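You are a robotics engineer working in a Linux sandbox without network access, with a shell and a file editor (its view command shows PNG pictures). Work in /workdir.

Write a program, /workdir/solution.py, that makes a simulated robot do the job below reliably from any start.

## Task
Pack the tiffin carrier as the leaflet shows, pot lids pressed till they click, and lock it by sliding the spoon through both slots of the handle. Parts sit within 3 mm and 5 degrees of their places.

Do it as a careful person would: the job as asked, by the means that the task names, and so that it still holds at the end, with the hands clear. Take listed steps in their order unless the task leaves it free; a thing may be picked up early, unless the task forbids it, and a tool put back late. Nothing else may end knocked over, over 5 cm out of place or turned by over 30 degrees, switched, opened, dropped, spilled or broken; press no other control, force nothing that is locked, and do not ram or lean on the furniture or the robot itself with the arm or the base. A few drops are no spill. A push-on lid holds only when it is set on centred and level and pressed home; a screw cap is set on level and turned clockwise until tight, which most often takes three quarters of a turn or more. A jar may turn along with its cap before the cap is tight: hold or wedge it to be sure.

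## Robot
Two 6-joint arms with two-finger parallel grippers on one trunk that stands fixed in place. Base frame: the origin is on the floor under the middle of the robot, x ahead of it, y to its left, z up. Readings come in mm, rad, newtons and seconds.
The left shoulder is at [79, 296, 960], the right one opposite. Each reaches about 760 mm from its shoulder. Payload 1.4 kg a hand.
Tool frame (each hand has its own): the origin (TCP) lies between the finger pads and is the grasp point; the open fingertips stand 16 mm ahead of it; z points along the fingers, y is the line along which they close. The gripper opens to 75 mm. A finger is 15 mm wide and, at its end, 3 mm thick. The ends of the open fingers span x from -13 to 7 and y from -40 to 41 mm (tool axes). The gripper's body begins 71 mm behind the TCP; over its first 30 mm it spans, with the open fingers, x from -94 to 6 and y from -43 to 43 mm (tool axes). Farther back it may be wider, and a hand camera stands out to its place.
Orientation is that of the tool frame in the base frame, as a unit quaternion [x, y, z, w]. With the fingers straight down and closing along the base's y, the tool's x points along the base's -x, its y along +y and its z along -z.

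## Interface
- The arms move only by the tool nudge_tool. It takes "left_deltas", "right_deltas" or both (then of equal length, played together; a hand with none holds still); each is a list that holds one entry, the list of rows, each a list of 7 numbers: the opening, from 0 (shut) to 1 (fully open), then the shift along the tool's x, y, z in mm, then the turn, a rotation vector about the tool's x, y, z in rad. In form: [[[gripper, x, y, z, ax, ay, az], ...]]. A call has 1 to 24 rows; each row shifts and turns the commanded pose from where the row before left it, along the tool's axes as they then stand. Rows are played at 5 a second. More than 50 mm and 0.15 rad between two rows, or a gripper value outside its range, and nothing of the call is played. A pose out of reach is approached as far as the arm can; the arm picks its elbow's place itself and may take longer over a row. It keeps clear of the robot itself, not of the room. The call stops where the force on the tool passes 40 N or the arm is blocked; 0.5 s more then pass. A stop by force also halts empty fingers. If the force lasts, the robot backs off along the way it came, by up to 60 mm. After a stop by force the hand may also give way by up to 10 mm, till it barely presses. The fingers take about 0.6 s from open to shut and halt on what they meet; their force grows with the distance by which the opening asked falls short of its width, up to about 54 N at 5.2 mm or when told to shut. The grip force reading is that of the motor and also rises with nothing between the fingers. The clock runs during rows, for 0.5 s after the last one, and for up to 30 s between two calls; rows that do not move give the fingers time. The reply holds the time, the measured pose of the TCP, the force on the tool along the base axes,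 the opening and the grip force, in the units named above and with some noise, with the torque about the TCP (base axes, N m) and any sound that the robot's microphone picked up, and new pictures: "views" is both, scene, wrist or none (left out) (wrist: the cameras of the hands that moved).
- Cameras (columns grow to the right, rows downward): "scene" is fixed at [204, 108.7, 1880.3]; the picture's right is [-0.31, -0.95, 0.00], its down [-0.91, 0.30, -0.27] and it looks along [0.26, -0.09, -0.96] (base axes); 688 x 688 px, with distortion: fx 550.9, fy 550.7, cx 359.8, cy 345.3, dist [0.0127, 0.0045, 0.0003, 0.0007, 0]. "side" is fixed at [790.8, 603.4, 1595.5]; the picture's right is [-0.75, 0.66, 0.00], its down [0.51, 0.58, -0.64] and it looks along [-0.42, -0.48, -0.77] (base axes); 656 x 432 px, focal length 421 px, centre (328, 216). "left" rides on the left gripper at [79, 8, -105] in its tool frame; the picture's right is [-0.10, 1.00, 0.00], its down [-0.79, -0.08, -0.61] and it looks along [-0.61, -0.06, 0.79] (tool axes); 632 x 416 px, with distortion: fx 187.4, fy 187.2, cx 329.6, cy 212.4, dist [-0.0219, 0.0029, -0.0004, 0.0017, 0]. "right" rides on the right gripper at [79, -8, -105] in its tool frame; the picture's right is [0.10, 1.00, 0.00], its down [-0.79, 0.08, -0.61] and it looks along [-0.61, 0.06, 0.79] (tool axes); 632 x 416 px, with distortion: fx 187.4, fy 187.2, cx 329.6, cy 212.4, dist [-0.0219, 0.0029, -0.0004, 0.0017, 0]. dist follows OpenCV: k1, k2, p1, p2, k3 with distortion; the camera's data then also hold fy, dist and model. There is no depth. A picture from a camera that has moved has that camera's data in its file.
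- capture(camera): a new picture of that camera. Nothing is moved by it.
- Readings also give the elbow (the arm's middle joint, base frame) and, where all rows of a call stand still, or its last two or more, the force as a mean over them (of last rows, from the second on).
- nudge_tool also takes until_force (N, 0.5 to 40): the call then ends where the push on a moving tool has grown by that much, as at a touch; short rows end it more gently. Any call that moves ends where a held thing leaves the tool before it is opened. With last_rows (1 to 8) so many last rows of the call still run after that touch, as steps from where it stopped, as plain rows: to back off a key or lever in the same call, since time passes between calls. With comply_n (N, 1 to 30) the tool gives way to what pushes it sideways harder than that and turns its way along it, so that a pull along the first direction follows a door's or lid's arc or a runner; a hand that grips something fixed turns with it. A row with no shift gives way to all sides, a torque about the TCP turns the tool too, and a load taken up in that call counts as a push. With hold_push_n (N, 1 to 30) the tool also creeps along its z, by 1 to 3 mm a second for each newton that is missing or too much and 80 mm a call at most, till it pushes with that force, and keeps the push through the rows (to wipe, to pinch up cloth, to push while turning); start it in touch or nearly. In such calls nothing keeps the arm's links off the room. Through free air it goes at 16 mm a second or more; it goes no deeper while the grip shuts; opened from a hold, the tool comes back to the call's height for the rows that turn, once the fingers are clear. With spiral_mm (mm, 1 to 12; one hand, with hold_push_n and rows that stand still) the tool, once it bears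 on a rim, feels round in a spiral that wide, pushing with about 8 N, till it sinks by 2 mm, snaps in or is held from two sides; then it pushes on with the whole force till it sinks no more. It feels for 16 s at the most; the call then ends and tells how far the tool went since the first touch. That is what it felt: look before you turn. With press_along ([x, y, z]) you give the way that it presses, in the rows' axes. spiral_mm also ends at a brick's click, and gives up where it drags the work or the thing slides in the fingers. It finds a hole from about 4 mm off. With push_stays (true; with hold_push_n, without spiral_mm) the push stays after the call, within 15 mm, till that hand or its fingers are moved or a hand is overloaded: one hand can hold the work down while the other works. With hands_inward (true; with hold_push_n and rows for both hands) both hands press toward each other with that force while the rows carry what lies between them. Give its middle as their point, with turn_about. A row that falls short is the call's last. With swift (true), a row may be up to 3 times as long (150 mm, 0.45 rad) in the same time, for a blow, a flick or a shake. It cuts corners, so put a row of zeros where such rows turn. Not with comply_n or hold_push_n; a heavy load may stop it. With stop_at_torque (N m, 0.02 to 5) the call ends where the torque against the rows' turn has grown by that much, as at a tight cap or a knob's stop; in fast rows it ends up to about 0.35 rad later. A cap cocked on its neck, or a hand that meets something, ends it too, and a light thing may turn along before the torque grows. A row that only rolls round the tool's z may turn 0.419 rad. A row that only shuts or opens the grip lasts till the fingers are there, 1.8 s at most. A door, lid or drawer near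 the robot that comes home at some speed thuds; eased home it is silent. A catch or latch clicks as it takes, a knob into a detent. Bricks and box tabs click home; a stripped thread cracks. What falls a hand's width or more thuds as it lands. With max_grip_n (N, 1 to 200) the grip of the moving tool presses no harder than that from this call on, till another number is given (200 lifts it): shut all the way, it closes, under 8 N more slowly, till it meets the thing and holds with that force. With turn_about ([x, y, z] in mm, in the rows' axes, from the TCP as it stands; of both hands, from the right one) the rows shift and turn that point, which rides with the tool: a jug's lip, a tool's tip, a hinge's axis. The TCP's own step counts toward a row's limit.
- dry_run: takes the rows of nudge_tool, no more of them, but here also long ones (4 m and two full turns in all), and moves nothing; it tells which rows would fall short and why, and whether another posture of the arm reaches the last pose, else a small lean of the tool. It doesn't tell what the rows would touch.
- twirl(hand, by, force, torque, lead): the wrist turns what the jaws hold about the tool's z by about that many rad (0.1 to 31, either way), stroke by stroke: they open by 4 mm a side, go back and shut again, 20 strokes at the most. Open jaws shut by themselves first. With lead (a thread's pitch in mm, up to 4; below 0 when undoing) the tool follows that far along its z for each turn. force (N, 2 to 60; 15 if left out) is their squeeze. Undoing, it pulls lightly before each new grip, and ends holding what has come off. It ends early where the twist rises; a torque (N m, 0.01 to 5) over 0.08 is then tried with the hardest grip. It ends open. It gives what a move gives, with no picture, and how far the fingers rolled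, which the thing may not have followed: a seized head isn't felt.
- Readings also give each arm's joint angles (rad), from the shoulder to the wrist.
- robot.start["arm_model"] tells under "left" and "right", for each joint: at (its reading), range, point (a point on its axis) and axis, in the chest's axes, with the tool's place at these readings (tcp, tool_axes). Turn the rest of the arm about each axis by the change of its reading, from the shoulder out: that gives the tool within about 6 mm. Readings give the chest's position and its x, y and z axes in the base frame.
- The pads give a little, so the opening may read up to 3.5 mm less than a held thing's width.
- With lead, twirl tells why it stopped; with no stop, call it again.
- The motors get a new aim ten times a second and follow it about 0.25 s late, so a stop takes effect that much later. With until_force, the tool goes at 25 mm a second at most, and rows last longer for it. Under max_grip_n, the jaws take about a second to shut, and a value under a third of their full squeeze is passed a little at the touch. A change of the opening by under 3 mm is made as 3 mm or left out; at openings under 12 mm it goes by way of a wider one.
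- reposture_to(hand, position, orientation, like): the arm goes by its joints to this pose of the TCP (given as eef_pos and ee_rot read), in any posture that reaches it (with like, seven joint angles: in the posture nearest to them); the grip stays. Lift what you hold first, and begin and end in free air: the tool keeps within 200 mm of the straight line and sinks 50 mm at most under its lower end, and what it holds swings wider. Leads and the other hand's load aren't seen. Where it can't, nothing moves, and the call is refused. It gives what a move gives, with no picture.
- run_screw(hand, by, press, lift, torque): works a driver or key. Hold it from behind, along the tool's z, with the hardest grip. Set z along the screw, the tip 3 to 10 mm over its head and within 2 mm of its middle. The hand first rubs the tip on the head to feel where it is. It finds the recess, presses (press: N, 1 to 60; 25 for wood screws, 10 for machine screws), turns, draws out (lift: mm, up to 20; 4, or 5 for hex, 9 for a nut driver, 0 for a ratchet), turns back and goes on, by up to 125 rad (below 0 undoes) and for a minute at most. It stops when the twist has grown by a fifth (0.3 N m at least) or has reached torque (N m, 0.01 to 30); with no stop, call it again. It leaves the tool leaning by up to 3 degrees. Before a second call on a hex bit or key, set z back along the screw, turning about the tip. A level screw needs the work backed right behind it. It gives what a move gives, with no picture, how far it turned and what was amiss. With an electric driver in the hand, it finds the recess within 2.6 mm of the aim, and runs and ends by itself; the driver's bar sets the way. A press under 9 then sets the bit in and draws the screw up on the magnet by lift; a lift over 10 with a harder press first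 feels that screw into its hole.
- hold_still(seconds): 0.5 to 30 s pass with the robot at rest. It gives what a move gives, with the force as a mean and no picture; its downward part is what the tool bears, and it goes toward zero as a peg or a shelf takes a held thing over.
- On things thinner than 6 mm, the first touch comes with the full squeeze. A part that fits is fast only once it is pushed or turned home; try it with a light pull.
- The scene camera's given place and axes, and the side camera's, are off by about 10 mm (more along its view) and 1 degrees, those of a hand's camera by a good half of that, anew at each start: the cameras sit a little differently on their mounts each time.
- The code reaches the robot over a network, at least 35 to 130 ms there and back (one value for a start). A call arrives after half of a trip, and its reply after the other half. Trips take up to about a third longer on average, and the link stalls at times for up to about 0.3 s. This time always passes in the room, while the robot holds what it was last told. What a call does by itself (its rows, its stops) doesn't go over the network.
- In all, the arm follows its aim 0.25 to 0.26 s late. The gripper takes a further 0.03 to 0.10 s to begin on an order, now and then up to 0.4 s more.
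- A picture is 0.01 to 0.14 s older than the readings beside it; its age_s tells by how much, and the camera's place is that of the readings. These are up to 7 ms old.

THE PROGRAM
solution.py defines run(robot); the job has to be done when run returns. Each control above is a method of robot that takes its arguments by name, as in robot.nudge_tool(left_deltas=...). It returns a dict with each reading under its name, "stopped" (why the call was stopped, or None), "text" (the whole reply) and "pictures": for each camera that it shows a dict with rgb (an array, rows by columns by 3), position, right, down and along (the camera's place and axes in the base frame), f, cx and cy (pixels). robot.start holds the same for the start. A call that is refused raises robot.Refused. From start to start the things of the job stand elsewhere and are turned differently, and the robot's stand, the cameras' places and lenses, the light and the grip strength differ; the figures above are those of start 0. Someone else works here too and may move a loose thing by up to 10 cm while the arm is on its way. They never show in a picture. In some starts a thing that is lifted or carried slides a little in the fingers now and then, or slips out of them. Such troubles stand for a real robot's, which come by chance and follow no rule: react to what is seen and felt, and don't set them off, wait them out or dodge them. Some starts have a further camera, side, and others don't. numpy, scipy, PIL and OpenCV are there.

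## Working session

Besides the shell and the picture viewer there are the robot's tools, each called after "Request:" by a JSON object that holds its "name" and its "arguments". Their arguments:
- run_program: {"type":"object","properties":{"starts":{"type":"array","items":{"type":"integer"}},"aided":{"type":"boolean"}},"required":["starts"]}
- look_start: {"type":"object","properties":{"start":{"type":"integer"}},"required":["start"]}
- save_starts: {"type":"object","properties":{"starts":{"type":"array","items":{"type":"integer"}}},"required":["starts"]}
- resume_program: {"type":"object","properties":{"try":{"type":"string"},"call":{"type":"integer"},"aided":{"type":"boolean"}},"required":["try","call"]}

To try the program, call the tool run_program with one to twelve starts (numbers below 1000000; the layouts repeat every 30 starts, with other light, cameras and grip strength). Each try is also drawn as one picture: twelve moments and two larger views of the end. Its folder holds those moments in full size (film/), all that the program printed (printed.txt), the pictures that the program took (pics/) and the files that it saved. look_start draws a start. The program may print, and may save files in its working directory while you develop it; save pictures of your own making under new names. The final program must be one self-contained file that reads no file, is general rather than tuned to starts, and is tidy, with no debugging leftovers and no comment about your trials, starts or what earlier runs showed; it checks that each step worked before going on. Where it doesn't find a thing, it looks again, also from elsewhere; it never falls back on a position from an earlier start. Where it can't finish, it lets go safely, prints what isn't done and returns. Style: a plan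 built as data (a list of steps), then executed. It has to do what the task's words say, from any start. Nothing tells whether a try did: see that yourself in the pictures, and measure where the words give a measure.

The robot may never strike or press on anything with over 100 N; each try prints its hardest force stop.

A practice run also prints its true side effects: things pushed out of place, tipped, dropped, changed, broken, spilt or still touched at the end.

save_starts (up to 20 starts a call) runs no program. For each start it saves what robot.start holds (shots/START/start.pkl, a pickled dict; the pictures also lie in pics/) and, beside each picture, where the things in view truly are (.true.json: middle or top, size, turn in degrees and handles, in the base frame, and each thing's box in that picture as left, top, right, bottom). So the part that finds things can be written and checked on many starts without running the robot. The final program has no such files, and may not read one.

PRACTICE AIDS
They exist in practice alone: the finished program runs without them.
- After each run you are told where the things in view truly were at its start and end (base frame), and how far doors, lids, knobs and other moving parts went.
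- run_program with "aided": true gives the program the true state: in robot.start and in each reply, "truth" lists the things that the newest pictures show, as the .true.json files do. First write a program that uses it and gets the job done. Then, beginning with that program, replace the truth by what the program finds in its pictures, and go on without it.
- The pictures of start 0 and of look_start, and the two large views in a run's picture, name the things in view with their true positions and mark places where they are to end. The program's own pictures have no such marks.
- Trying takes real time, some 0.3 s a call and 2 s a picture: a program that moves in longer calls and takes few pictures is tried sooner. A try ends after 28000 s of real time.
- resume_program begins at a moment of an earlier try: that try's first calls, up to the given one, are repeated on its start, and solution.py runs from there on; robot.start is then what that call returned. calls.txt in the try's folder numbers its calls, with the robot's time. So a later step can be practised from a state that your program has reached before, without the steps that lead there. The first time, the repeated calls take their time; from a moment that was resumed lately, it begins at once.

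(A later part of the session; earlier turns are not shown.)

```bash
cd /workdir && cat src/s7*.py src/s8*.py
```

```text
# ---------------------------------------------------------------- the arms

class Setback(Exception):
    """A step did not go as planned. `lost` are the things that are not where they were taken to be."""

    def __init__(self, reason, lost=()):
        super().__init__(reason)
        self.lost = list(lost)


class Arm:
    """Moves one hand to true poses, making up for the arm's known errors and for its friction."""

    WIDEST, NEAR = 75.0, 3.5
    PLAY = doubt(0.6, 0.6, 0.15, 0.15)
    MOUNT = np.r_[3.3, 3.3, 8, np.radians([0.37] * 3)]

    def __init__(self, robot, belief, side):
        start = robot.start
        self.robot, self.belief, self.side, self.sign = robot, belief, side, 1 if side == "left" else -1
        self.linkage = Linkage(start["arm_model"][side], np.array(start["chest position"]))
        self.command, self.bias = self.reading_in(start), np.zeros(6)
        self.flange = Flange(belief, self.linkage, self.command)
        self.hand = Node(belief, self.flange, np.eye(4), self.PLAY)
        mount = inverse(self.command) @ Picture(start["pictures"][side]).pose
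        self.camera = Node(belief, self.hand, mount, self.MOUNT)
        self.fingers = Body(belief, "fingers", Shape(), self.hand)
        self.gap, self.opening = start[side + "_finger_gap"], self.WIDEST
        self.force, self.squeeze, self.load, self.sounds, self.passed = np.zeros(3), 0.0, None, [], []

    @property
    def pose(self):
        return self.hand.pose

    def reading_in(self, reply):
        return pose(reply[self.side + "_eef_pos"], Rotation.from_quat(reply[self.side + "_ee_rot"]).as_matrix())

    def read(self, reply):
        reading = self.reading_in(reply)
        distance, angle = apart(self.flange.reading, reading)
        keep = np.exp(-distance / 150 - angle / 30)
        self.hand.local = from_vector(keep * to_vector(self.hand.local))
        self.belief.loosen(self.hand, np.diag(self.PLAY) * np.sqrt(1 - keep ** 2), keep)
        self.flange.read(reading)
        self.gap, self.squeeze = reply[self.side + "_finger_gap"], reply[self.side + "_finger_force"]
        self.force = np.array(reply[self.side + "_wrist_force"], float)
        if reply.get("heard"):
            self.sounds.append(str(reply["heard"]))

    def room(self, targets):
        """How many degrees true poses of the tool leave to the arm's limits."""
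        return self.linkage.room(targets @ inverse(self.flange.offset(self.linkage.error_modes(targets))))

    def aim(self, target):
        """The command that brings the tool to a true pose."""
        reading = self.flange.reading_for(target @ inverse(self.hand.local))
        return moved(reading, self.bias[:3]) @ from_vector(np.r_[0, 0, 0, self.bias[3:]])

    def miss(self, target):
        """What the tool lacks to a true pose: a shift in the world's axes and a turn in its own."""
        return np.r_[target[:3, 3] - self.pose[:3, 3], to_vector(inverse(self.pose) @ target)[3:]]

    def play(self, commands, **options):
        """Runs through commanded poses. A stop by the robot is a setback."""
        for first in range(0, len(commands), 24):
            poses = [self.command, *commands[first:first + 24]]
            rows = [[self.opening / self.WIDEST, *to_vector(inverse(a) @ b).tolist()] for a, b in zip(poses, poses[1:])]
            reply = self.robot.nudge_tool(**{self.side + "_deltas": [rows]}, **options)
            self.command = poses[-1]
            self.read(reply)
            short = [key for key in reply if "out of reach" in key]
            if reply["stopped"] or short:
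                self.command = self.flange.reading
                raise Setback(f"the {self.side} arm was stopped: {reply['stopped'] or short[0]}")

    def slide(self, command):
        self.play(between(self.command, command, 14, 4))

    def go(self, corners):
        """Moves through free air along straight lines, with a rest at each corner."""
        commands, start, step = [], self.pose, 32 if self.load else 45
        for corner in corners:
            for target in between(start, corner, step, step / 5.6):
                previous = commands[-1] if commands else self.command
                commands += list(between(previous, self.aim(target), 49, 8.4))
            commands, start = commands + commands[-1:], corner
        self.passed += corners
        self.play(commands[:-1])
        self.bias += 0.5 * self.miss(corners[-1])

    def error(self, target, way=0 * Z):
        """How far the fingers and their load are from a pose; a miss along the way counts half."""
        points = np.r_[ring(25, 0), carry(self.load.local, self.load.shape.points[::8])] if self.load else ring(25, 0)
        misses = carry(target, points) - carry(self.pose, points)
        return np.sqrt(np.mean(dot(misses, misses) - 0.75 * (misses @ way) ** 2))

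    def is_blocked(self, way):
        return (self.command - self.flange.reading)[:3, 3] @ way > 4 and -self.force @ way > 7

    def creep(self, target, tolerance, leg=50, give=np.inf):
        """Moves straight to a pose and corrects what friction leaves. Tells whether it got there.

        It eases off where the force rises, or where something holds the hand back by more than `give`.
        """
        way = unit(self.miss(target)[:3]) * (np.linalg.norm(self.miss(target)[:3]) > 3)
        points, bias = list(between(self.pose, target, leg, 20)), self.bias.copy()
        self.passed.append(target)
        for k, point in enumerate(points + [target] * 3):
            self.slide(self.aim(point))
            if self.is_blocked(way) or np.linalg.norm((self.bias - bias + self.miss(point))[:3]) > give:
                error, self.bias = self.error(target), bias
                self.slide(self.aim(self.pose))
                return error < self.NEAR
            self.bias += 0.7 * self.miss(point)
            if k >= len(points) - 1 and self.error(target, way) < tolerance:
                return True
        return self.error(target) < self.NEAR

    def press_down(self):
        """Presses straight down, harder each time till something clicks, and eases off. Tells whether it clicked."""
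        def clicked():
            return any(word in sound for sound in self.sounds for word in ("snap", "click"))

        start = self.command
        for force in range(0, 36, 5):
            if clicked() or self.force[2] > 28:
                break
            self.slide(self.linkage.exerting(moved(start, -5 * Z), -force * Z))
        self.slide(start)
        return clicked()

    def open_to(self, gap):
        self.opening = float(min(gap, self.WIDEST))
        self.play([self.command], max_grip_n=200)

    def grip(self, opening, force):
        """Shuts the fingers on a thing, as far as an opening or a force. A call that ends early is made again."""
        self.opening = opening
        try:
            self.play([self.command] * 2, max_grip_n=force)
        except Setback:
            self.play([self.command] * 2)

    def holds(self, width):
        return self.squeeze > 1 and self.gap > 0.5 and abs(self.gap - width + 1) < 4

    def hulls(self):
        """The convex pieces of the gripper that its camera sees."""
        pieces = [cuts[k:k + 2].reshape(-1, 3) for cuts in finger_cuts(self.gap) for k in range(len(cuts) - 1)]
        return [carry(self.pose, corners) for corners in pieces + [PALM, MOTOR]]

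    def viewpoint(self, place, farthest):
        """A pose above all things from which the camera sees a place on the table."""
        way = (place - self.linkage.base)[:2]
        distance = np.clip(np.linalg.norm(way) - 80, 220, farthest)
        heading = np.degrees(np.arctan2(way[1], way[0]))
        return pose((*(self.linkage.base[:2] + distance * unit(way)), TABLE_HEIGHT + 250)) @ pointing(heading, distance / 10 - 20)

    def parking(self):
        return self.viewpoint(self.linkage.base + [80, 200 * self.sign, 0], 220)


# ---------------------------------------------------------------- the table and what stands on it

TABLE_HEIGHT = 759.0
WITHIN_REACH = (200, -660), (780, 660)

# The things, in the order in which they are sought, and how many there are of each.
THINGS = [("leaflet", leaflet_shape(), 1), ("pot lid", pot_lid_shape(), 3), ("spoon", spoon_shape(), 1),
          ("carrier lid", lid_shape(), 1), ("red tin", tin_shape("red"), 1), ("green tin", tin_shape("green"), 1),
          ("yellow tin", tin_shape("yellow"), 1), ("frame", frame_shape(), 1),
          ("pot", pot_shape(), 3), ("white laddoo", laddoo_shape("white"), 2), ("roll", roll_shape(), 3),
          ("orange laddoo", laddoo_shape("orange"), 2), ("handle", handle_shape(), 1), ("divider", divider_shape(), 1)]


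class World:
    """All that the program knows of the things, the hands and the cameras."""

    def __init__(self, robot):
        self.robot, self.belief = robot, Belief()
        self.arms = [Arm(robot, self.belief, side) for side in ("left", "right")]
        self.bodies = [Body(self.belief, name, shape) for name, shape, count in THINGS for _ in range(count)]
        self.scene = Node(self.belief, None, Picture(robot.start["pictures"]["scene"]).pose,
                          np.r_[10, 10, 20, np.radians([1, 1, 1])])

    def __getitem__(self, name):
        return next(body for body in self.bodies if body.name == name)

    def solids(self, without=None):
        return [solid for body in self.bodies if not body.rides_on(without) for solid in body.solids()]

    def fit(self, body):
        """How well the last picture showed a body, with what rides on it, where it is taken to be."""
        riders = [other for other in self.bodies if other.rides_on(body)]
        return sum(other.seen * other.support for other in riders) / max(sum(other.seen for other in riders), 40)

    def take_picture(self, arm=None):
        name = arm.side if arm else "scene"
        picture = Picture(self.robot.capture(camera=name)["pictures"][name])
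        picture.pose = (arm.camera if arm else self.scene).pose
        picture.block_out(arm.hulls() if arm else [])
        return picture

    def sight(self, picture, arm=None):
        """Corrects all estimates by a picture of an arm's camera, or of the scene camera."""
        if arm is None:
            return Sighting(self.belief, picture, self.scene, self.bodies).run([self.bodies])
        arm.fingers.own_shape = gripper_shape(arm.gap, arm.sign)
        standing = [body for body in self.bodies if body is not arm.load]
        return Sighting(self.belief, picture, arm.camera, self.bodies, arm.fingers).run([[arm.fingers], standing])

    def look(self, arm):
        picture = self.take_picture(arm)
        self.sight(picture, arm)
        return picture

    def locate(self, sought, pictures):
        """Puts things where the pictures show them best on the table, clear of all the others."""
        search = Search(pictures, *WITHIN_REACH, TABLE_HEIGHT)
        known = [body for body in self.bodies if body not in sought and body.parent is None]

        def is_free(places):
            solids = [solid for other in self.bodies if any(map(other.rides_on, known)) for solid in other.solids()]
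            raised = places + 10 * Z
            free = np.any([p.shows(raised) & ~hidden_by(solids, p.pose[:3, 3], raised) for p in pictures], axis=0)
            for other in known:
                local = carry(inverse(other.pose), places)
                free &= np.hypot(local[:, 0], local[:, 1]) > other.shape.radius + body.shape.radius
                free &= (local[:, 0] < 100) | (other.name != "leaflet")
            return free

        for body in sorted(sought, key=self.bodies.index):
            frame = search.best(body.shape, is_free)
            if frame is None:
                raise Setback(f"the {body.name} is nowhere to be seen", sought)
            body.settle(None, frame, doubt(4, 0.3, 0.3, 4) if tilt_of(frame) < 1 else doubt(4, 4, 6, 0))
            known.append(body)

    def tell_tins_apart(self, tins, pictures):
        """The tins differ in the colour of their bands."""
        solids = self.solids()

        def votes(colour, tin):
            spots = carry(tin.pose, TIN_BAND)
            return sum(picture.likeness(colour, picture.project(spots))
                       @ (picture.shows(spots) & ~hidden_by(solids, picture.pose[:3, 3], spots)) for picture in pictures)

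        order = max(permutations(tins), key=lambda order: sum(votes(a.name.split()[0], b) for a, b in zip(tins, order)))
        for tin, frame in zip(tins, [tin.pose for tin in order]):
            tin.local = frame

    def find_heading(self, body, pictures):
        """Turns a nearly round body to where its lugs, rings or straps show best."""
        def fit(frame, picture):
            eye = carry(inverse(frame), picture.pose[:3, 3])
            points, spans = body.shape.outline(eye)
            shown = picture.shows(carry(frame, points)) & ~hidden_by(body.shape.solids, eye, points)
            pixels, ahead = (picture.project(carry(frame, p[shown])) for p in (points, points + spans))
            tangents = ahead - pixels
            return picture.edge_score(pixels, tangents[:, ::-1] * [1, -1], 1) @ np.minimum(np.linalg.norm(tangents, axis=1), 4)

        turns = headings(3, 360 / len(body.shape.turns))
        best = max(turns, key=lambda way: sum(fit(body.pose @ way, picture) for picture in pictures))
        if abs(yaw_of(best)) > 4:
            body.settle(body.parent, body.pose @ best, doubt(2, 0.3, 0.3, 2))
        return abs(yaw_of(best))

    def glance(self, arm, place, farthest):
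        """A parked hand goes out to look at a place, and comes back."""
        arm.go([arm.viewpoint(place, farthest)])
        picture = self.look(arm)
        arm.go([arm.parking()])
        return picture

    def survey(self, sought):
        """With the arms parked, finds things in the scene's picture and has the hands' cameras bear that out."""
        pictures, doubtful = [self.take_picture()], sought
        laden = {body.parent for body in self.bodies}
        for farthest in (300, 470, 400, 470, 350) if sought else ():
            for body in laden.intersection(doubtful):
                body.loosen(doubt(15 if farthest == 300 else 45, 0.3, 0.3, 10))
            self.locate([body for body in doubtful if body not in laden], pictures)
            self.sight(pictures[0])
            for arm in self.arms:
                own = [body.pose[:3, 3] for body in doubtful if arm.sign * body.pose[1, 3] >= 0]
                if own:
                    pictures.append(self.glance(arm, np.mean(own, 0) if farthest == 300 else own[0], farthest))
                    doubtful = [body for body in doubtful if not body.shows_well()]
            if not doubtful:
                break
        for body in laden.intersection(doubtful):
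            if self.fit(body) < 0.22:
                raise Setback(f"the {body.name} is nowhere to be seen", sought)
        self.tell_tins_apart([body for body in sought if body.name.endswith("tin")], pictures)
        for body in sought:
            if body.name.endswith(("tin", "frame")) and body not in laden:
                self.find_heading(body, pictures)


# ---------------------------------------------------------------- planning

AMPLE = 30.0


def clearance(arm, tools, gap, solids, load=None):
    """For a stack of the tool's poses, how far the arm and its load stay from solids and from the table."""
    own = gripper_balls(gap) if load is None else np.r_[gripper_balls(gap), load]
    wrist = arm.linkage.balls(tools)
    points = np.concatenate([carry(tools, own[:, :3]), wrist[..., :3]], 1).reshape(-1, 3).astype(np.float32)
    radii = np.tile(np.r_[own[:, 3], wrist[0, :, 3]], len(tools)).astype(np.float32)
    x, y, z = np.ascontiguousarray(points.T)
    least = np.minimum(2 * (z - radii - TABLE_HEIGHT) + 2, AMPLE)
    lowest = (z - radii).min()
    for solid in solids:
        centre, half = solid.bounds
        if centre[2] + half[2] + AMPLE < lowest:
            continue
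        near = np.flatnonzero(np.abs(y - np.float32(centre[1])) - radii < half[1] + AMPLE)
        for column, k in (z, 2), (x, 0):
            near = near[np.abs(column[near] - centre[k]) - radii[near] < half[k] + AMPLE]
        if len(near):
            least[near] = np.minimum(least[near], solid.distance(points[near]) - radii[near])
    return least.reshape(len(tools), -1).min(1)


def drawn_back(tools, distance):
    """The tool, moved up as steeply as it can while its pads slide along what lies between them."""
    across = tools[..., :3, 1]
    return moved(tools, distance * unit(Z - across * across[..., 2:]))


def strain(arm, paths, gap, solids, wanted, reserve=0.0):
    """How near each path, a row of the tool's poses, comes to the arm's limits, to obstacles and to a level view."""
    flat = paths.reshape((-1,) + paths.shape[-3:])
    room = np.full(len(flat), -1.0)
    likely = np.flatnonzero(arm.linkage.room(flat[:, 0]) > -25)
    room[likely] = arm.room(flat[likely]).min(1) - reserve
    cost, reached = np.full(len(flat), np.inf), np.flatnonzero(room > 1.5)
    if len(reached):
        clear = clearance(arm, flat[reached].reshape(-1, 4, 4), gap, solids).reshape(len(reached), -1).min(1)
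        slope = flat[reached, 0, 2, :3] @ unit(arm.camera.local[:3, 3])
        cost[reached] = 10 * np.exp(-room[reached] / 4) + 10 * np.exp(-np.maximum(clear, -4) / wanted) + 4 * np.exp(-10 * slope)
    return cost.reshape(paths.shape[:-3])


def waypoints(arm, goal, count):
    """Poses through which a way may lead, and which of them the hand has passed before.

    The others lie beside each end, on arcs about the shoulder, and at random between the ends.
    """
    start, shoulder = arm.pose, pose(arm.linkage.base)
    random, nodes = np.random.default_rng(count), [start, goal]
    for frame in arm.passed[:-40:-1]:
        if all(sum(apart(frame, node)) > 8 for node in nodes):
            nodes.append(frame)
    known = len(nodes)
    sweep = np.diff([np.degrees(np.arctan2(*(end - shoulder)[1::-1, 3])) for end in (start, goal)])[0]
    for (end, sign), part in product(((start, 1), (goal, -1)), (1 / 3, 2 / 3, 1)):
        nodes.append(shoulder @ turn(Z, sign * part * sweep) @ inverse(shoulder) @ end)
    for end in start, goal:
        backward = unit(-end[:3, 2] * [1, 1, 0] + 0.3 * end[:3, 0] * [1, 1, 0])
        nodes += [moved(end, way * far + Z * up)
                  for way, far in ((X, 0), *product((-X, backward), (50, 110, 180))) for up in (0, 40, 100)][1:]
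    for end in [start, goal] * count:
        place = start[:3, 3] + random.random() * (goal - start)[:3, 3] + random.uniform((-180, -60, 0), (20, 60, 130))
        axes = turn(Z, random.uniform(-100, 100)) @ end if arm.load else pointing(*random.uniform((-60, 10), (60, 40)))
        nodes.append(pose(place, axes[:3, :3]))
        step = random.random() * random.uniform((-170, -80, -10, -50), (20, 80, 90, 50))
        nodes.append(pose(end[:3, 3] + step[:3], (turn(Z, step[3]) @ end)[:3, :3]))
    return np.array(nodes), np.arange(len(nodes)) < known


def cheapest_legs(costs):
    """The cost and the legs of the cheapest path from node 0 to node 1."""
    total, previous = dijkstra(costs, indices=0, return_predecessors=True)
    legs = [(previous[1], 1)]
    while legs[0][0] > 0:
        legs.insert(0, (previous[legs[0][0]], legs[0][0]))
    return total[1], legs


def route(arm, goal, solids):
    """The corners of a clear way to a goal, each with the least clearance on the way to it. A load stays level.

    Legs are checked only as the cheapest path comes to use them; those that pass where one was blocked are tried later.
    """
    load = arm.load and np.concatenate([solid.placed(arm.load.local).balls() for solid in arm.load.shape.solids])
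    for count in 25, 60, 100:
        nodes, known = waypoints(arm, goal, count)
        clear = clearance(arm, nodes, arm.gap, solids, load)
        least = min(4, clear[0] - 1, clear[1] - 1)
        room = arm.room(nodes)
        nodes, tightest = nodes[known | (clear > least + 3) & (room > 3)], min(0.5, room[0] - 0.5)
        spans = nodes[None, :, :3, 3] - nodes[:, None, :3, 3]
        cosine = (np.einsum("aij,bij->ab", nodes[:, :3, :3], nodes[:, :3, :3]) - 1) / 2
        costs = np.linalg.norm(spans, axis=-1) + 60 * np.arccos(np.clip(cosine, -1, 1)) + 50
        suspect, margins, best, lowest = np.zeros_like(costs), np.full_like(costs, np.nan), None, np.inf
        for turn_number in range(8 * count):
            total, legs = cheapest_legs(costs + suspect * np.isnan(margins))
            if total >= 0.97 * lowest or best and turn_number > 80:
                break
            for a, b in [leg for leg in legs[::-1] if np.isnan(margins[leg])]:
                steps = between(nodes[a], nodes[b], 12, 4)
                room = arm.room(steps)
                clear = clearance(arm, steps, arm.gap, solids, load) if room.min() > tightest else room - 99
                margins[a, b] = clear.min()
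                costs[a, b] += (150 * np.exp(-clear / 5) + 0.4 * (AMPLE - clear)).sum() if clear.min() > least else np.inf
                if clear.min() < 12:
                    spot = steps[clear.argmin(), :3, 3] - nodes[:, None, :3, 3]
                    along = np.clip(dot(spot, spans) / (dot(spans, spans) + 1), 0, 1)
                    suspect += 40 * (np.linalg.norm(along[..., None] * spans - spot, axis=-1) < 35)
                if clear.min() <= least:
                    break
            if sum(costs[leg] for leg in legs) < lowest:
                best, lowest = [(nodes[b], margins[a, b]) for a, b in legs], sum(costs[leg] for leg in legs)
        if best:
            return best
    raise Setback(f"the {arm.side} arm finds no clear way")
```

```bash
cd /workdir && cat src/s1*.py src/s2*.py
```

```text
"""Packs the tiffin carrier as its leaflet shows and locks it with the spoon.

Every part is known by its shape. The program finds the parts in its pictures, keeps one estimate of
where they, the hands and the cameras truly are, and works through PLAN step by step. Lengths are in mm.
"""
from collections import defaultdict
from dataclasses import dataclass, replace
from functools import cached_property, lru_cache, partial
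from itertools import permutations, product

import cv2
import numpy as np
from scipy.sparse.csgraph import dijkstra
from scipy.spatial.transform import Rotation

# ---------------------------------------------------------------- geometry

X, Y, Z = np.eye(3)
STILL = np.eye(4)[None]


def pose(place=(0, 0, 0), axes=np.eye(3)):
    """A pose as a 4 x 4 matrix, or a stack of them for a stack of places."""
    result = np.zeros(np.shape(place)[:-1] + (4, 4))
    result[..., :3, :3], result[..., :3, 3], result[..., 3, 3] = axes, place, 1
    return result


def shift(x=0.0, y=0.0, z=0.0):
    return pose((x, y, z))


def turn(axis, degrees):
    return from_vector(np.r_[0, 0, 0, axis * np.radians(degrees)])


def from_vector(six):
    """The pose of a shift and a rotation vector."""
    axes = Rotation.from_rotvec(six[..., 3:].reshape(-1, 3)).as_matrix()
    return pose(six[..., :3], axes.reshape(six.shape[:-1] + (3, 3)))


def to_vector(frame):
    return np.r_[frame[:3, 3], Rotation.from_matrix(frame[:3, :3]).as_rotvec()]


def inverse(frame):
    return np.linalg.inv(frame)


def carry(frame, points):
    """Points given in a frame (or in each of a stack of frames), expressed in its parent."""
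    points = np.asarray(points, float)
    origin = frame[..., None, :3, 3] if points.ndim > 1 else frame[..., :3, 3]
    return points @ np.swapaxes(frame[..., :3, :3], -1, -2) + origin


def moved(frame, offset):
    """The frame, shifted along its parent's axes."""
    return pose(offset) @ frame


def unit(vectors):
    vectors = np.asarray(vectors, float)
    return vectors / np.maximum(np.linalg.norm(vectors, axis=-1, keepdims=True), 1e-12)


def dot(a, b):
    return (a * b).sum(-1)


def yaw_of(frame):
    return np.degrees(np.arctan2(frame[1, 0] - frame[0, 1], frame[0, 0] + frame[1, 1]))


def tilt_of(frame):
    return np.degrees(np.arccos(np.clip(frame[2, 2], -1, 1)))


def apart(a, b):
    """The distance and the angle in degrees between two poses."""
    six = to_vector(inverse(a) @ b)
    return np.linalg.norm(six[:3]), np.degrees(np.linalg.norm(six[3:]))


def between(a, b, step, degrees):
    """Even steps on the straight way from pose a (left out) to pose b."""
    distance, angle = apart(a, b)
    count = int(max(1, np.ceil(distance / step), np.ceil(angle / degrees)))
    return a @ from_vector(np.outer(np.arange(1, count + 1) / count, to_vector(inverse(a) @ b)))


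def headings(step, span=360):
    """Turns about z, a step apart, that cover a span of degrees."""
    return np.array([turn(Z, angle) for angle in np.arange(-span / 2, span / 2, step)])


def evenly(weights, count):
    """So many indices, spread in proportion to the weights."""
    return np.searchsorted(np.cumsum(weights), (np.arange(count) + 0.5) / count * weights.sum())


def adjoint(frame):
    """Maps a small motion in the frame's own axes to a twist about the world's origin."""
    result = np.zeros((6, 6))
    result[:3, :3] = result[3:, 3:] = frame[:3, :3]
    result[:3, 3:] = np.cross(frame[:3, 3], frame[:3, :3].T).T
    return result


def pointing(heading, pitch, roll=0.0):
    """A tool that points down, leaned forward by pitch and sideways by roll, then turned to a heading."""
    return turn(Z, heading) @ turn(X, roll) @ turn(Y, 180 - pitch)


# ---------------------------------------------------------------- shapes

@dataclass
class Solid:
    """A box (half sizes) or a tube along z (inner radius, outer radius, half height), padded all round."""
    frame: np.ndarray
    is_tube: bool
    size: np.ndarray
    padding: float = 0.0

    def placed(self, frame):
        return Solid(frame @ self.frame, self.is_tube, self.size, self.padding)

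    def half_extent(self):
        return (self.size[[1, 1, 2]] if self.is_tube else self.size) + self.padding

    @cached_property
    def bounds(self):
        """The middle and the half sizes of an upright box around the solid."""
        return self.frame[:3, 3], np.abs(self.frame[:3, :3]) @ self.half_extent()

    def distance(self, points):
        """How far points lie outside of the solid (negative inside)."""
        local = (points - self.frame[:3, 3]) @ self.frame[:3, :3]
        if self.is_tube:
            inner, outer, half = self.size
            radius = np.hypot(local[:, 0], local[:, 1])
            across = np.maximum(radius - outer, inner - radius) if inner else radius - outer
            beyond = np.c_[across, np.abs(local[:, 2]) - half]
        else:
            beyond = np.abs(local) - self.size
        return np.linalg.norm(np.maximum(beyond, 0), axis=1) + np.minimum(beyond.max(1), 0) - self.padding

    def hides(self, eye, points):
        """Which points lie behind the solid, seen from the eye."""
        start = (eye - self.frame[:3, 3]) @ self.frame[:3, :3]
        way = (points - eye) @ self.frame[:3, :3] + 1e-9
        half = np.maximum(self.size + 0.68 * self.padding - 0.25, 0.05)
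        ends = (np.stack([-half, half])[:, None] - start) / way
        enter, leave = np.maximum(ends.min(0), 0), np.minimum(ends.max(0), 1)
        if not self.is_tube:
            return enter.max(1) < leave.min(1)

        def crossings(radius):
            a, b = dot(way[:, :2], way[:, :2]), way[:, :2] @ start[:2]
            root = np.sqrt(np.maximum(b * b - a * (start[:2] @ start[:2] - radius ** 2), 0))
            return (-b - root) / a, (-b + root) / a

        first, last = crossings(half[1])
        enter, leave = np.maximum(enter[:, 2], first), np.minimum(leave[:, 2], last)
        first, last = crossings(self.size[0] + 0.25 if self.size[0] else 0)
        return (enter < leave) & ~((enter >= first) & (leave <= last))

    def balls(self):
        """Points with radii that stand for the solid when it is carried past other things."""
        def spread(half):
            return np.linspace(-half, half, int(np.ceil(half / 5)) + 1)

        if self.is_tube:
            radius, angles = self.size[1], np.linspace(0, 2 * np.pi, int(self.size[1] * 0.6) + 2)[1:]
            points = [(radius * np.cos(a), radius * np.sin(a), z) for a in angles for z in spread(self.size[2])]
        else:
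            points = list(product(*map(spread, self.size)))
        return np.c_[carry(self.frame, points), np.full(len(points), self.padding)]


def hidden_by(solids, eye, points):
    """Which of the points lie behind one of the solids."""
    hidden = np.zeros(len(points), bool)
    length = np.linalg.norm(points - eye, axis=1)
    sight = (points - eye) / length[:, None]
    for solid in solids:
        way, reach = solid.frame[:3, 3] - eye, np.linalg.norm(solid.half_extent())
        along = sight @ way
        near = np.flatnonzero((way @ way - along ** 2 < reach ** 2) & (along < length + reach) & ~hidden)
        if len(near):
            hidden[near] = solid.hides(eye, points[near])
    return hidden


class Shape:
    """The edges and colours by which a thing shows in pictures, and the solids that it fills.

    No other thing on the table can come within `radius` of its origin. `rests` are the poses in which it
    is sought there, `turns` leave it as it is, and `shown` tells which of its six motions can be seen.
    `slack` tells how readily it shifts between the fingers, and `gripped` is the shape that it has there.
    Its first `plain` points are a rim that other things have too. All its edges are stretched by `scale`.
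    """

    SPACING = 2.5

    def __init__(self, radius=0.0, rests=STILL, turns=STILL, shown=(1, 1, 1, 1, 1, 1), slack=1.0):
        self.radius, self.rests, self.turns, self.shown, self.slack = radius, rests, turns, np.array(shown), slack
        self.points = np.zeros((0, 3))
        self.spans = np.zeros((0, 3))
        self.rods = []
        self.globes = []
        self.solids = []
        self.plain, self.colour, self.scale, self.gripped = 0, None, np.ones(3), self
        self.spots = self.around = np.zeros((0, 3))

    def path(self, corners, closed=False, spacing=SPACING):
        corners = np.asarray(corners, float)
        if closed:
            corners = np.r_[corners, corners[:1]]
        for a, b in zip(corners[:-1], corners[1:]):
            count = max(1, round(np.linalg.norm(b - a) / spacing))
            self.points = np.r_[self.points, a + np.outer((np.arange(count) + 0.5) / count, b - a)]
            self.spans = np.r_[self.spans, np.tile((b - a) / count, (count, 1))]

    def circle(self, frame, radius, stretch=1.0):
        count = max(16, round(2 * np.pi * radius / self.SPACING))
        angle = (np.arange(count) + 0.5) * 2 * np.pi / count
        cos, sin, scale = np.cos(angle), np.sin(angle), [radius * stretch, radius, 0]
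        self.points = np.r_[self.points, carry(frame, np.c_[cos, sin, cos] * scale)]
        self.spans = np.r_[self.spans, np.c_[-sin, cos, cos] * scale * 2 * np.pi / count @ frame[:3, :3].T]

    def rectangle(self, frame, half_x, half_y, spacing=SPACING):
        corners = np.array([[-1, -1, 0], [1, -1, 0], [1, 1, 0], [-1, 1, 0]]) * [half_x, half_y, 0]
        self.path(carry(frame, corners), closed=True, spacing=spacing)

    def rod(self, a, b, radius):
        self.rods.append((np.array(a, float), np.array(b, float), radius))

    def box(self, low, high, frame=np.eye(4)):
        low, high = np.array(low, float), np.array(high, float)
        self.solids.append(Solid(frame @ pose((low + high) / 2), False, np.abs(high - low) / 2))

    def tube(self, inner, outer, low, high, frame=np.eye(4), padding=0.0):
        size = np.array([inner, outer, (high - low) / 2])
        self.solids.append(Solid(frame @ shift(z=(low + high) / 2), True, size, padding))

    def paint(self, colour, spots, around=()):
        """The thing has this colour at the spots, and what lies around it has not."""
        self.colour, self.spots, self.around = colour, np.array(spots, float), np.array(around, float).reshape(-1, 3)

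    def outline(self, eye):
        """Edge points and the stretch of edge that each stands for, as seen from a place."""
        eye, points, spans = eye / self.scale, [self.points], [self.spans]
        for a, b, radius in self.rods:
            axis = unit(b - a)
            out = eye - a - axis * ((eye - a) @ axis)
            if np.linalg.norm(out) < 1.05 * radius:
                continue
            cos = radius / np.linalg.norm(out)
            count = max(1, round(np.linalg.norm(b - a) / self.SPACING))
            middle = a + np.outer((np.arange(count) + 0.5) / count, b - a)
            for sin in np.sqrt(1 - cos ** 2) * np.array([-1, 1]):
                points.append(middle + radius * (cos * unit(out) + sin * np.cross(axis, unit(out))))
                spans.append(np.tile((b - a) / count, (count, 1)))
        for centre, radius in self.globes:
            out = unit(eye - centre)
            cos = min(0.9, radius / np.linalg.norm(eye - centre))
            sin = np.sqrt(1 - cos ** 2)
            u = unit(np.cross(out, [0.31, 0.83, 0.02]))
            v = np.cross(out, u)
            angle = np.arange(48)[:, None] * np.pi / 24
            rim = centre + radius * (cos * out + sin * (np.cos(angle) * u + np.sin(angle) * v))
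            points.append(rim[rim[:, 2] > 0])
            spans.append(radius * sin * np.pi / 24 * (np.cos(angle) * v - np.sin(angle) * u)[rim[:, 2] > 0])
        return np.concatenate(points) * self.scale, np.concatenate(spans) * self.scale


def ring(radius, z, count=12):
    angle = (np.arange(count) + 0.5) * 2 * np.pi / count
    return np.c_[radius * np.cos(angle), radius * np.sin(angle), np.full(count, z)]


# ---------------------------------------------------------------- the parts
# Each part's origin is the middle of its underside; y runs from strap to strap.

HALF_TURNS, ANY_TURN = headings(180), headings(10)
ROUND = dict(turns=headings(5), shown=(1, 1, 1, 1, 1, 0))
ALONG_Y = turn(X, -90)
TIN_RADIUS, TIN_BORE, TIN_HEIGHT, TIN_FLOOR, TIN_PITCH = 66.0, 62.9, 56.0, 3.4, 50.0
FRAME_FLOOR, STRAP_INSIDE, STRAP_OUTSIDE, STRAP_TOP = 3.7, 67.8, 70.6, 210.7
TIN_BAND = ring(TIN_RADIUS, 23, 24)
SEATS = [turn(Z, angle) @ shift(34.0, 0, TIN_FLOOR) for angle in (0, 120, 240)]


def frame_shape():
    shape = Shape(60, headings(4, 180), HALF_TURNS)
    shape.circle(shift(z=6.5), 65.2)
    shape.circle(shift(z=6.5), 62.7)
    shape.tube(0, TIN_BORE, 0, FRAME_FLOOR)
    shape.tube(TIN_BORE, 65.2, 0, 6.5)
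    for side in HALF_TURNS:
        for y in STRAP_INSIDE, STRAP_OUTSIDE:
            half = np.array([[13, y, 10], [13, y, 199], [8, y, STRAP_TOP]])
            shape.path(carry(side, np.r_[half, half[::-1] * [-1, 1, 1]]))
            shape.rectangle(side @ shift(0, y, 183.1) @ ALONG_Y, 7, 3.3)
        shape.box((-13, STRAP_INSIDE, 0), (13, STRAP_OUTSIDE, 200), side)
        shape.box((-9, STRAP_INSIDE, 200), (9, STRAP_OUTSIDE, STRAP_TOP), side)
    shape.paint("steel", np.r_[ring(8, FRAME_FLOOR), ring(52, FRAME_FLOOR)], ring(76, 4))
    return shape


def tin_shape(colour):
    shape = Shape(60, headings(6, 180), STILL if colour == "red" else HALF_TURNS, slack=0.5)
    for radius, z in (TIN_RADIUS, TIN_HEIGHT), (TIN_BORE, TIN_HEIGHT), (TIN_RADIUS, 34.3), (TIN_RADIUS, 12.3):
        shape.circle(shift(z=z), radius)
    shape.plain = len(shape.points)
    shape.rod((0, 0, 12), (0, 0, 54), TIN_RADIUS)
    shape.tube(TIN_BORE, TIN_RADIUS, 6, TIN_HEIGHT)
    shape.tube(0, 61, 0, TIN_FLOOR)
    shape.tube(58, 62, TIN_FLOOR, 7)
    for side in HALF_TURNS:
        for x, y, z in (17.4, 75.8, 50), (15, 73.3, 50), (17.4, 75.8, 40.2):
            shape.path(carry(side, [(-x, 65, z), (-x, y, z), (x, y, z), (x, 65, z)]), spacing=1.8)
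        shape.box((-17.5, 73.2, 40), (17.5, 76, 50), side)
        shape.box((-17.5, 65, 40), (-15, 76, 50), side)
        shape.box((15, 65, 40), (17.5, 76, 50), side)
    if colour == "red":
        for seat in SEATS:
            shape.circle(seat @ shift(z=4.4), 22.2)
    if colour == "yellow":
        for x in -51, -17, 17, 51:
            shape.box((x - 1.2, -28, TIN_FLOOR), (x + 1.2, 28, 10))
    shape.paint("steel", ring(64.5, TIN_HEIGHT), ring(73, TIN_HEIGHT))
    return shape


def pot_shape():
    shape = Shape(18, slack=0.2, **ROUND)
    shape.circle(shift(z=35), 19.7)
    shape.circle(shift(z=35), 18)
    shape.rod((0, 0, 3), (0, 0, 34), 19.8)
    shape.tube(18.2, 20, 0, 35)
    shape.tube(0, 18.2, 0, 29.4)
    shape.paint("chutney", ring(9, 29.5), ring(27, 29.5))
    return shape


def pot_lid_shape():
    shape = Shape(20, slack=0.15, **ROUND)
    shape.circle(shift(z=11.5), 22.4)
    shape.circle(shift(z=0.1), 22.7)
    shape.tube(0, 22.7, 0, 11)
    shape.paint("blue", ring(15, 11), ring(30, 8))
    return shape


def divider_shape():
    shape = Shape(30, headings(5, 90), headings(90), slack=0.2)
    for angle in 45, -45:
        blade = turn(Z, angle)
        shape.rectangle(blade @ shift(z=36), 59.5, 1.2)
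        shape.box((-60, -1.3, 0), (60, 1.3, 36), blade)
        for x in -59.5, 59.5:
            shape.path(carry(blade, [(x, 0, 1), (x, 0, 35)]))
    return shape


def laddoo_shape(colour):
    shape = Shape(16, turns=ANY_TURN, shown=(1, 1, 1, 0, 0, 0), slack=0.3)
    shape.globes.append((17.1 * Z, 18.75))
    shape.tube(0, 0.3, 17.3, 17.3, padding=18.3)
    shape.paint(colour, ring(10, 32.5), ring(26, 17.1))
    return shape


def roll_shape(width=1.0):
    """A roll, squashed to a part of its width."""
    shape = Shape(9, headings(10, 180), HALF_TURNS, shown=(1, 1, 1, 1, 0, 1), slack=0.15)
    shape.rod((0, -32, 10.3), (0, 32, 10.3), 10.35)
    for side, (y, radius) in product((-1, 1), ((34.3, 10.25), (36.6, 5.45))):
        shape.circle(shift(0, side * y, 10.3) @ ALONG_Y, radius)
    shape.tube(0, 10.3 * width - 1, -32.8, 32.8, shift(z=10.3) @ ALONG_Y, padding=1)
    shape.paint("white", [(0, y, 20.8) for y in range(-28, 29, 7)], ring(1, 10.3) * [19, 50, 1])
    shape.scale[0], shape.gripped = width, roll_shape(0.895) if width == 1 else shape
    return shape


def lid_shape():
    shape = Shape(50, np.r_[STILL, headings(30) @ shift(z=21) @ turn(X, 21)], **ROUND)
    shape.circle(shift(z=8.3), TIN_RADIUS)
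    shape.plain = len(shape.points)
    shape.circle(shift(z=24), 14.2)
    shape.tube(0, TIN_RADIUS, 5.5, 8)
    shape.tube(0, 61, 0, 5.5)
    shape.tube(0, 30, 8, 12.5)
    shape.tube(0, 14.2, 8, 24)
    shape.paint("steel", ring(45, 8), ring(76, 8))
    return shape


def handle_shape():
    shape = Shape(15, headings(6, 180), HALF_TURNS)
    shape.rod((0, -37, 70.3), (0, 37, 70.3), 8.85)
    shape.tube(0, 8.5, -38, 38, shift(z=70.3) @ ALONG_Y)
    for side in HALF_TURNS:
        shape.circle(side @ shift(0, 38, 70.3) @ ALONG_Y, 8.85)
        shape.rectangle(side @ shift(0, 69.3, 42.8), 17.3, 5.6)
        shape.rectangle(side @ shift(0, 74.8, 13.7) @ ALONG_Y, 8.1, 4.2)
        for x, y in product((-17.3, 17.3), (63.7, 74.9)):
            shape.path(carry(side, [(x, y, 1), (x, y, 42)]))
        shape.box((-17.3, 63.7, 0), (17.3, 74.9, 42.8), side)
        shape.box((-2.5, 38, 68), (2.5, 66, 73), side)
        shape.box((-2.5, 64, 43), (2.5, 71, 70), side)
    shape.paint("black", [(0, y, 78.8) for y in range(-32, 33, 8)], ring(1, 70.3) * [19, 58, 1])
    return shape


def spoon_shape():
    """Its origin lies under the middle of the shank, with the bowl toward -y."""
    shape = Shape(10, headings(3) @ shift(z=15.7))
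    half = np.array([[5, -61, 2.5], [5, 101.5, 2.5], [0.5, 113.5, 2.5]])
    shape.path(np.r_[half, half[::-1] * [-1, 1, 1]])
    shape.circle(shift(0, -88.2, 4), 25.5, stretch=17 / 25.5)
    shape.box((-5.1, -64, 0), (5.1, 104, 2.5))
    shape.box((-2, 104, 0), (2, 113, 2.5))
    for y in -80, -96:
        shape.tube(0, 16, -4, 3.5, shift(y=y))
    shape.paint("steel", [(0, y, 3.6) for y in range(-100, 100, 8)], ring(1, 2.5) * [25, 130, 1])
    return shape


def leaflet_shape():
    shape = Shape(0, headings(2, 60))
    sheet = shift(z=5) @ turn(Y, -60) @ shift(150.5)
    shape.rectangle(sheet, 150.5, 210.5, spacing=7)
    shape.box((-150.5, -210.5, -3), (150.5, 210.5, 0), sheet)
    shape.paint("white", carry(sheet, list(product((-147, -140), range(-200, 201, 50), [0]))))
    return shape


# ---------------------------------------------------------------- the gripper, in its tool frame

# Cuts through a finger: z, x of its back edge, its thickness. Its front edge is straight.
FINGER = np.array([[16, -3, 2.8], [14, -5, 3.1], [8, -11.7, 4.2], [0, -19.8, 5.5], [-10, -28.1, 7.2],
                   [-22, -38, 12], [-34, -51, 17], [-44, -68, 21], [-52, -94, 24.1], [-63, -94, 24.1]])
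FINGER_FRONT = 7.0
PALM = np.array(list(product((-94, 8), (-46, 46), (-62, -88))), float)
MOTOR = np.array(list(product((-70, -15), (-29, 29), (-88, -130))), float)
CAMERA_BALLS = np.array([(x, 0, -120, 7) for x in range(-10, 81, 10)] + [(90, 0, -113, 27)], float)
EXTREMITIES = np.r_[CAMERA_BALLS[-1:], [(-84, -35, -75, 14), (-84, 35, -75, 14), (0, 0, 0, 25)]]


def finger_cuts(gap):
    """The corners of the cuts through both fingers, as (finger, cut, corner, xyz)."""
    cuts = np.array([list(product((back, FINGER_FRONT), (gap / 2, gap / 2 + thickness), [z]))
                     for z, back, thickness in FINGER])
    return np.array([cuts, cuts * [1, -1, 1]])


@lru_cache
def gripper_balls(gap):
    """Points with radii that cover the fingers, the palm, the motor and the camera, with a margin far from the tips."""
    balls = []
    for z in np.r_[16:-28:-4, -28:-64:-7]:
        back, thickness = (np.interp(-z, -FINGER[:, 0], FINGER[:, column]) for column in (1, 2))
        x = FINGER_FRONT - 0.35 * thickness
        while True:
            radius = np.interp(x, (back, FINGER_FRONT), (min(thickness, 8), thickness)) / 2
            balls += [(max(x, back + 0.7 * radius), side * (gap / 2 + radius), z, radius) for side in (-1, 1)]
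            if x < back + 0.7 * radius:
                break
            x -= radius + 2
    width = max(46, gap / 2 + 24)
    balls += list(product(np.linspace(-83, -3, 7), np.linspace(11 - width, width - 11, 6), [-75], [14]))
    balls += list(product((-91, 5), (3 - width, width - 3), (-64, -75, -85), [6]))
    balls += [(-84, 0, -96, 16)] + [(-44, 0, z, 30) for z in range(-100, -201, -20)]
    balls = np.r_[np.array(balls, float), CAMERA_BALLS]
    balls[:, 3] += np.interp(-balls[:, 2], (30, 60), (0, 2.5))
    return balls


def gripper_shape(gap, side):
    """The edges of the fingers that their own camera sees. The two grippers mirror each other."""
    shape = Shape()
    front = np.c_[np.full(8, 6.9), FINGER[1:9, 2] + 0.15, FINGER[1:9, 0]]
    back = np.c_[FINGER[1:6, 1], (10.4 - FINGER[1:6, 0]) / 22.5, FINGER[1:6, 0]]
    edges = [(sign, edge) for sign in (1, -1) for edge in [front] + [back] * (gap > 40)]
    edges.append((1, np.array([[7.5, 5, -60.9], [7.5, 20, -60.9]])))
    if gap > 60:
        edges += [(1, np.array([[3, 24.15, -61.1], [-14, 24.15, -61.1]])),
                  (-1, np.array([[7.8, -8, -62.9], [7.8, -33, -62.9]])),
                  (-1, np.array([[4.6, -35.1, -64], [4.6, -35.1, -69]]))]
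    for sign, edge in edges:
        shape.path((edge + [0, gap / 2, 0]) * [1, -sign * side, 1], spacing=2)
    return shape


def pinch(depth, pitch):
    """The tool's pose when its pads reach that deep below a level edge along x, centred on the origin."""
    cos, sin = np.cos(np.radians(pitch)), np.sin(np.radians(pitch))
    front = FINGER[0, 0] - (depth + min(sin, 0) * 10) / cos
    span = (26.8 - 0.92 * front) / (cos + 0.92 * sin)
    return pointing(0, pitch) @ shift(span / 2 * cos - FINGER_FRONT, 0, -front - span / 2 * sin)


def nip(x, z, pitch):
    """The tool's pose when the spot (x, z) of its pads lies beside the origin."""
    return pointing(0, pitch) @ shift(-x, 0, -z)
```

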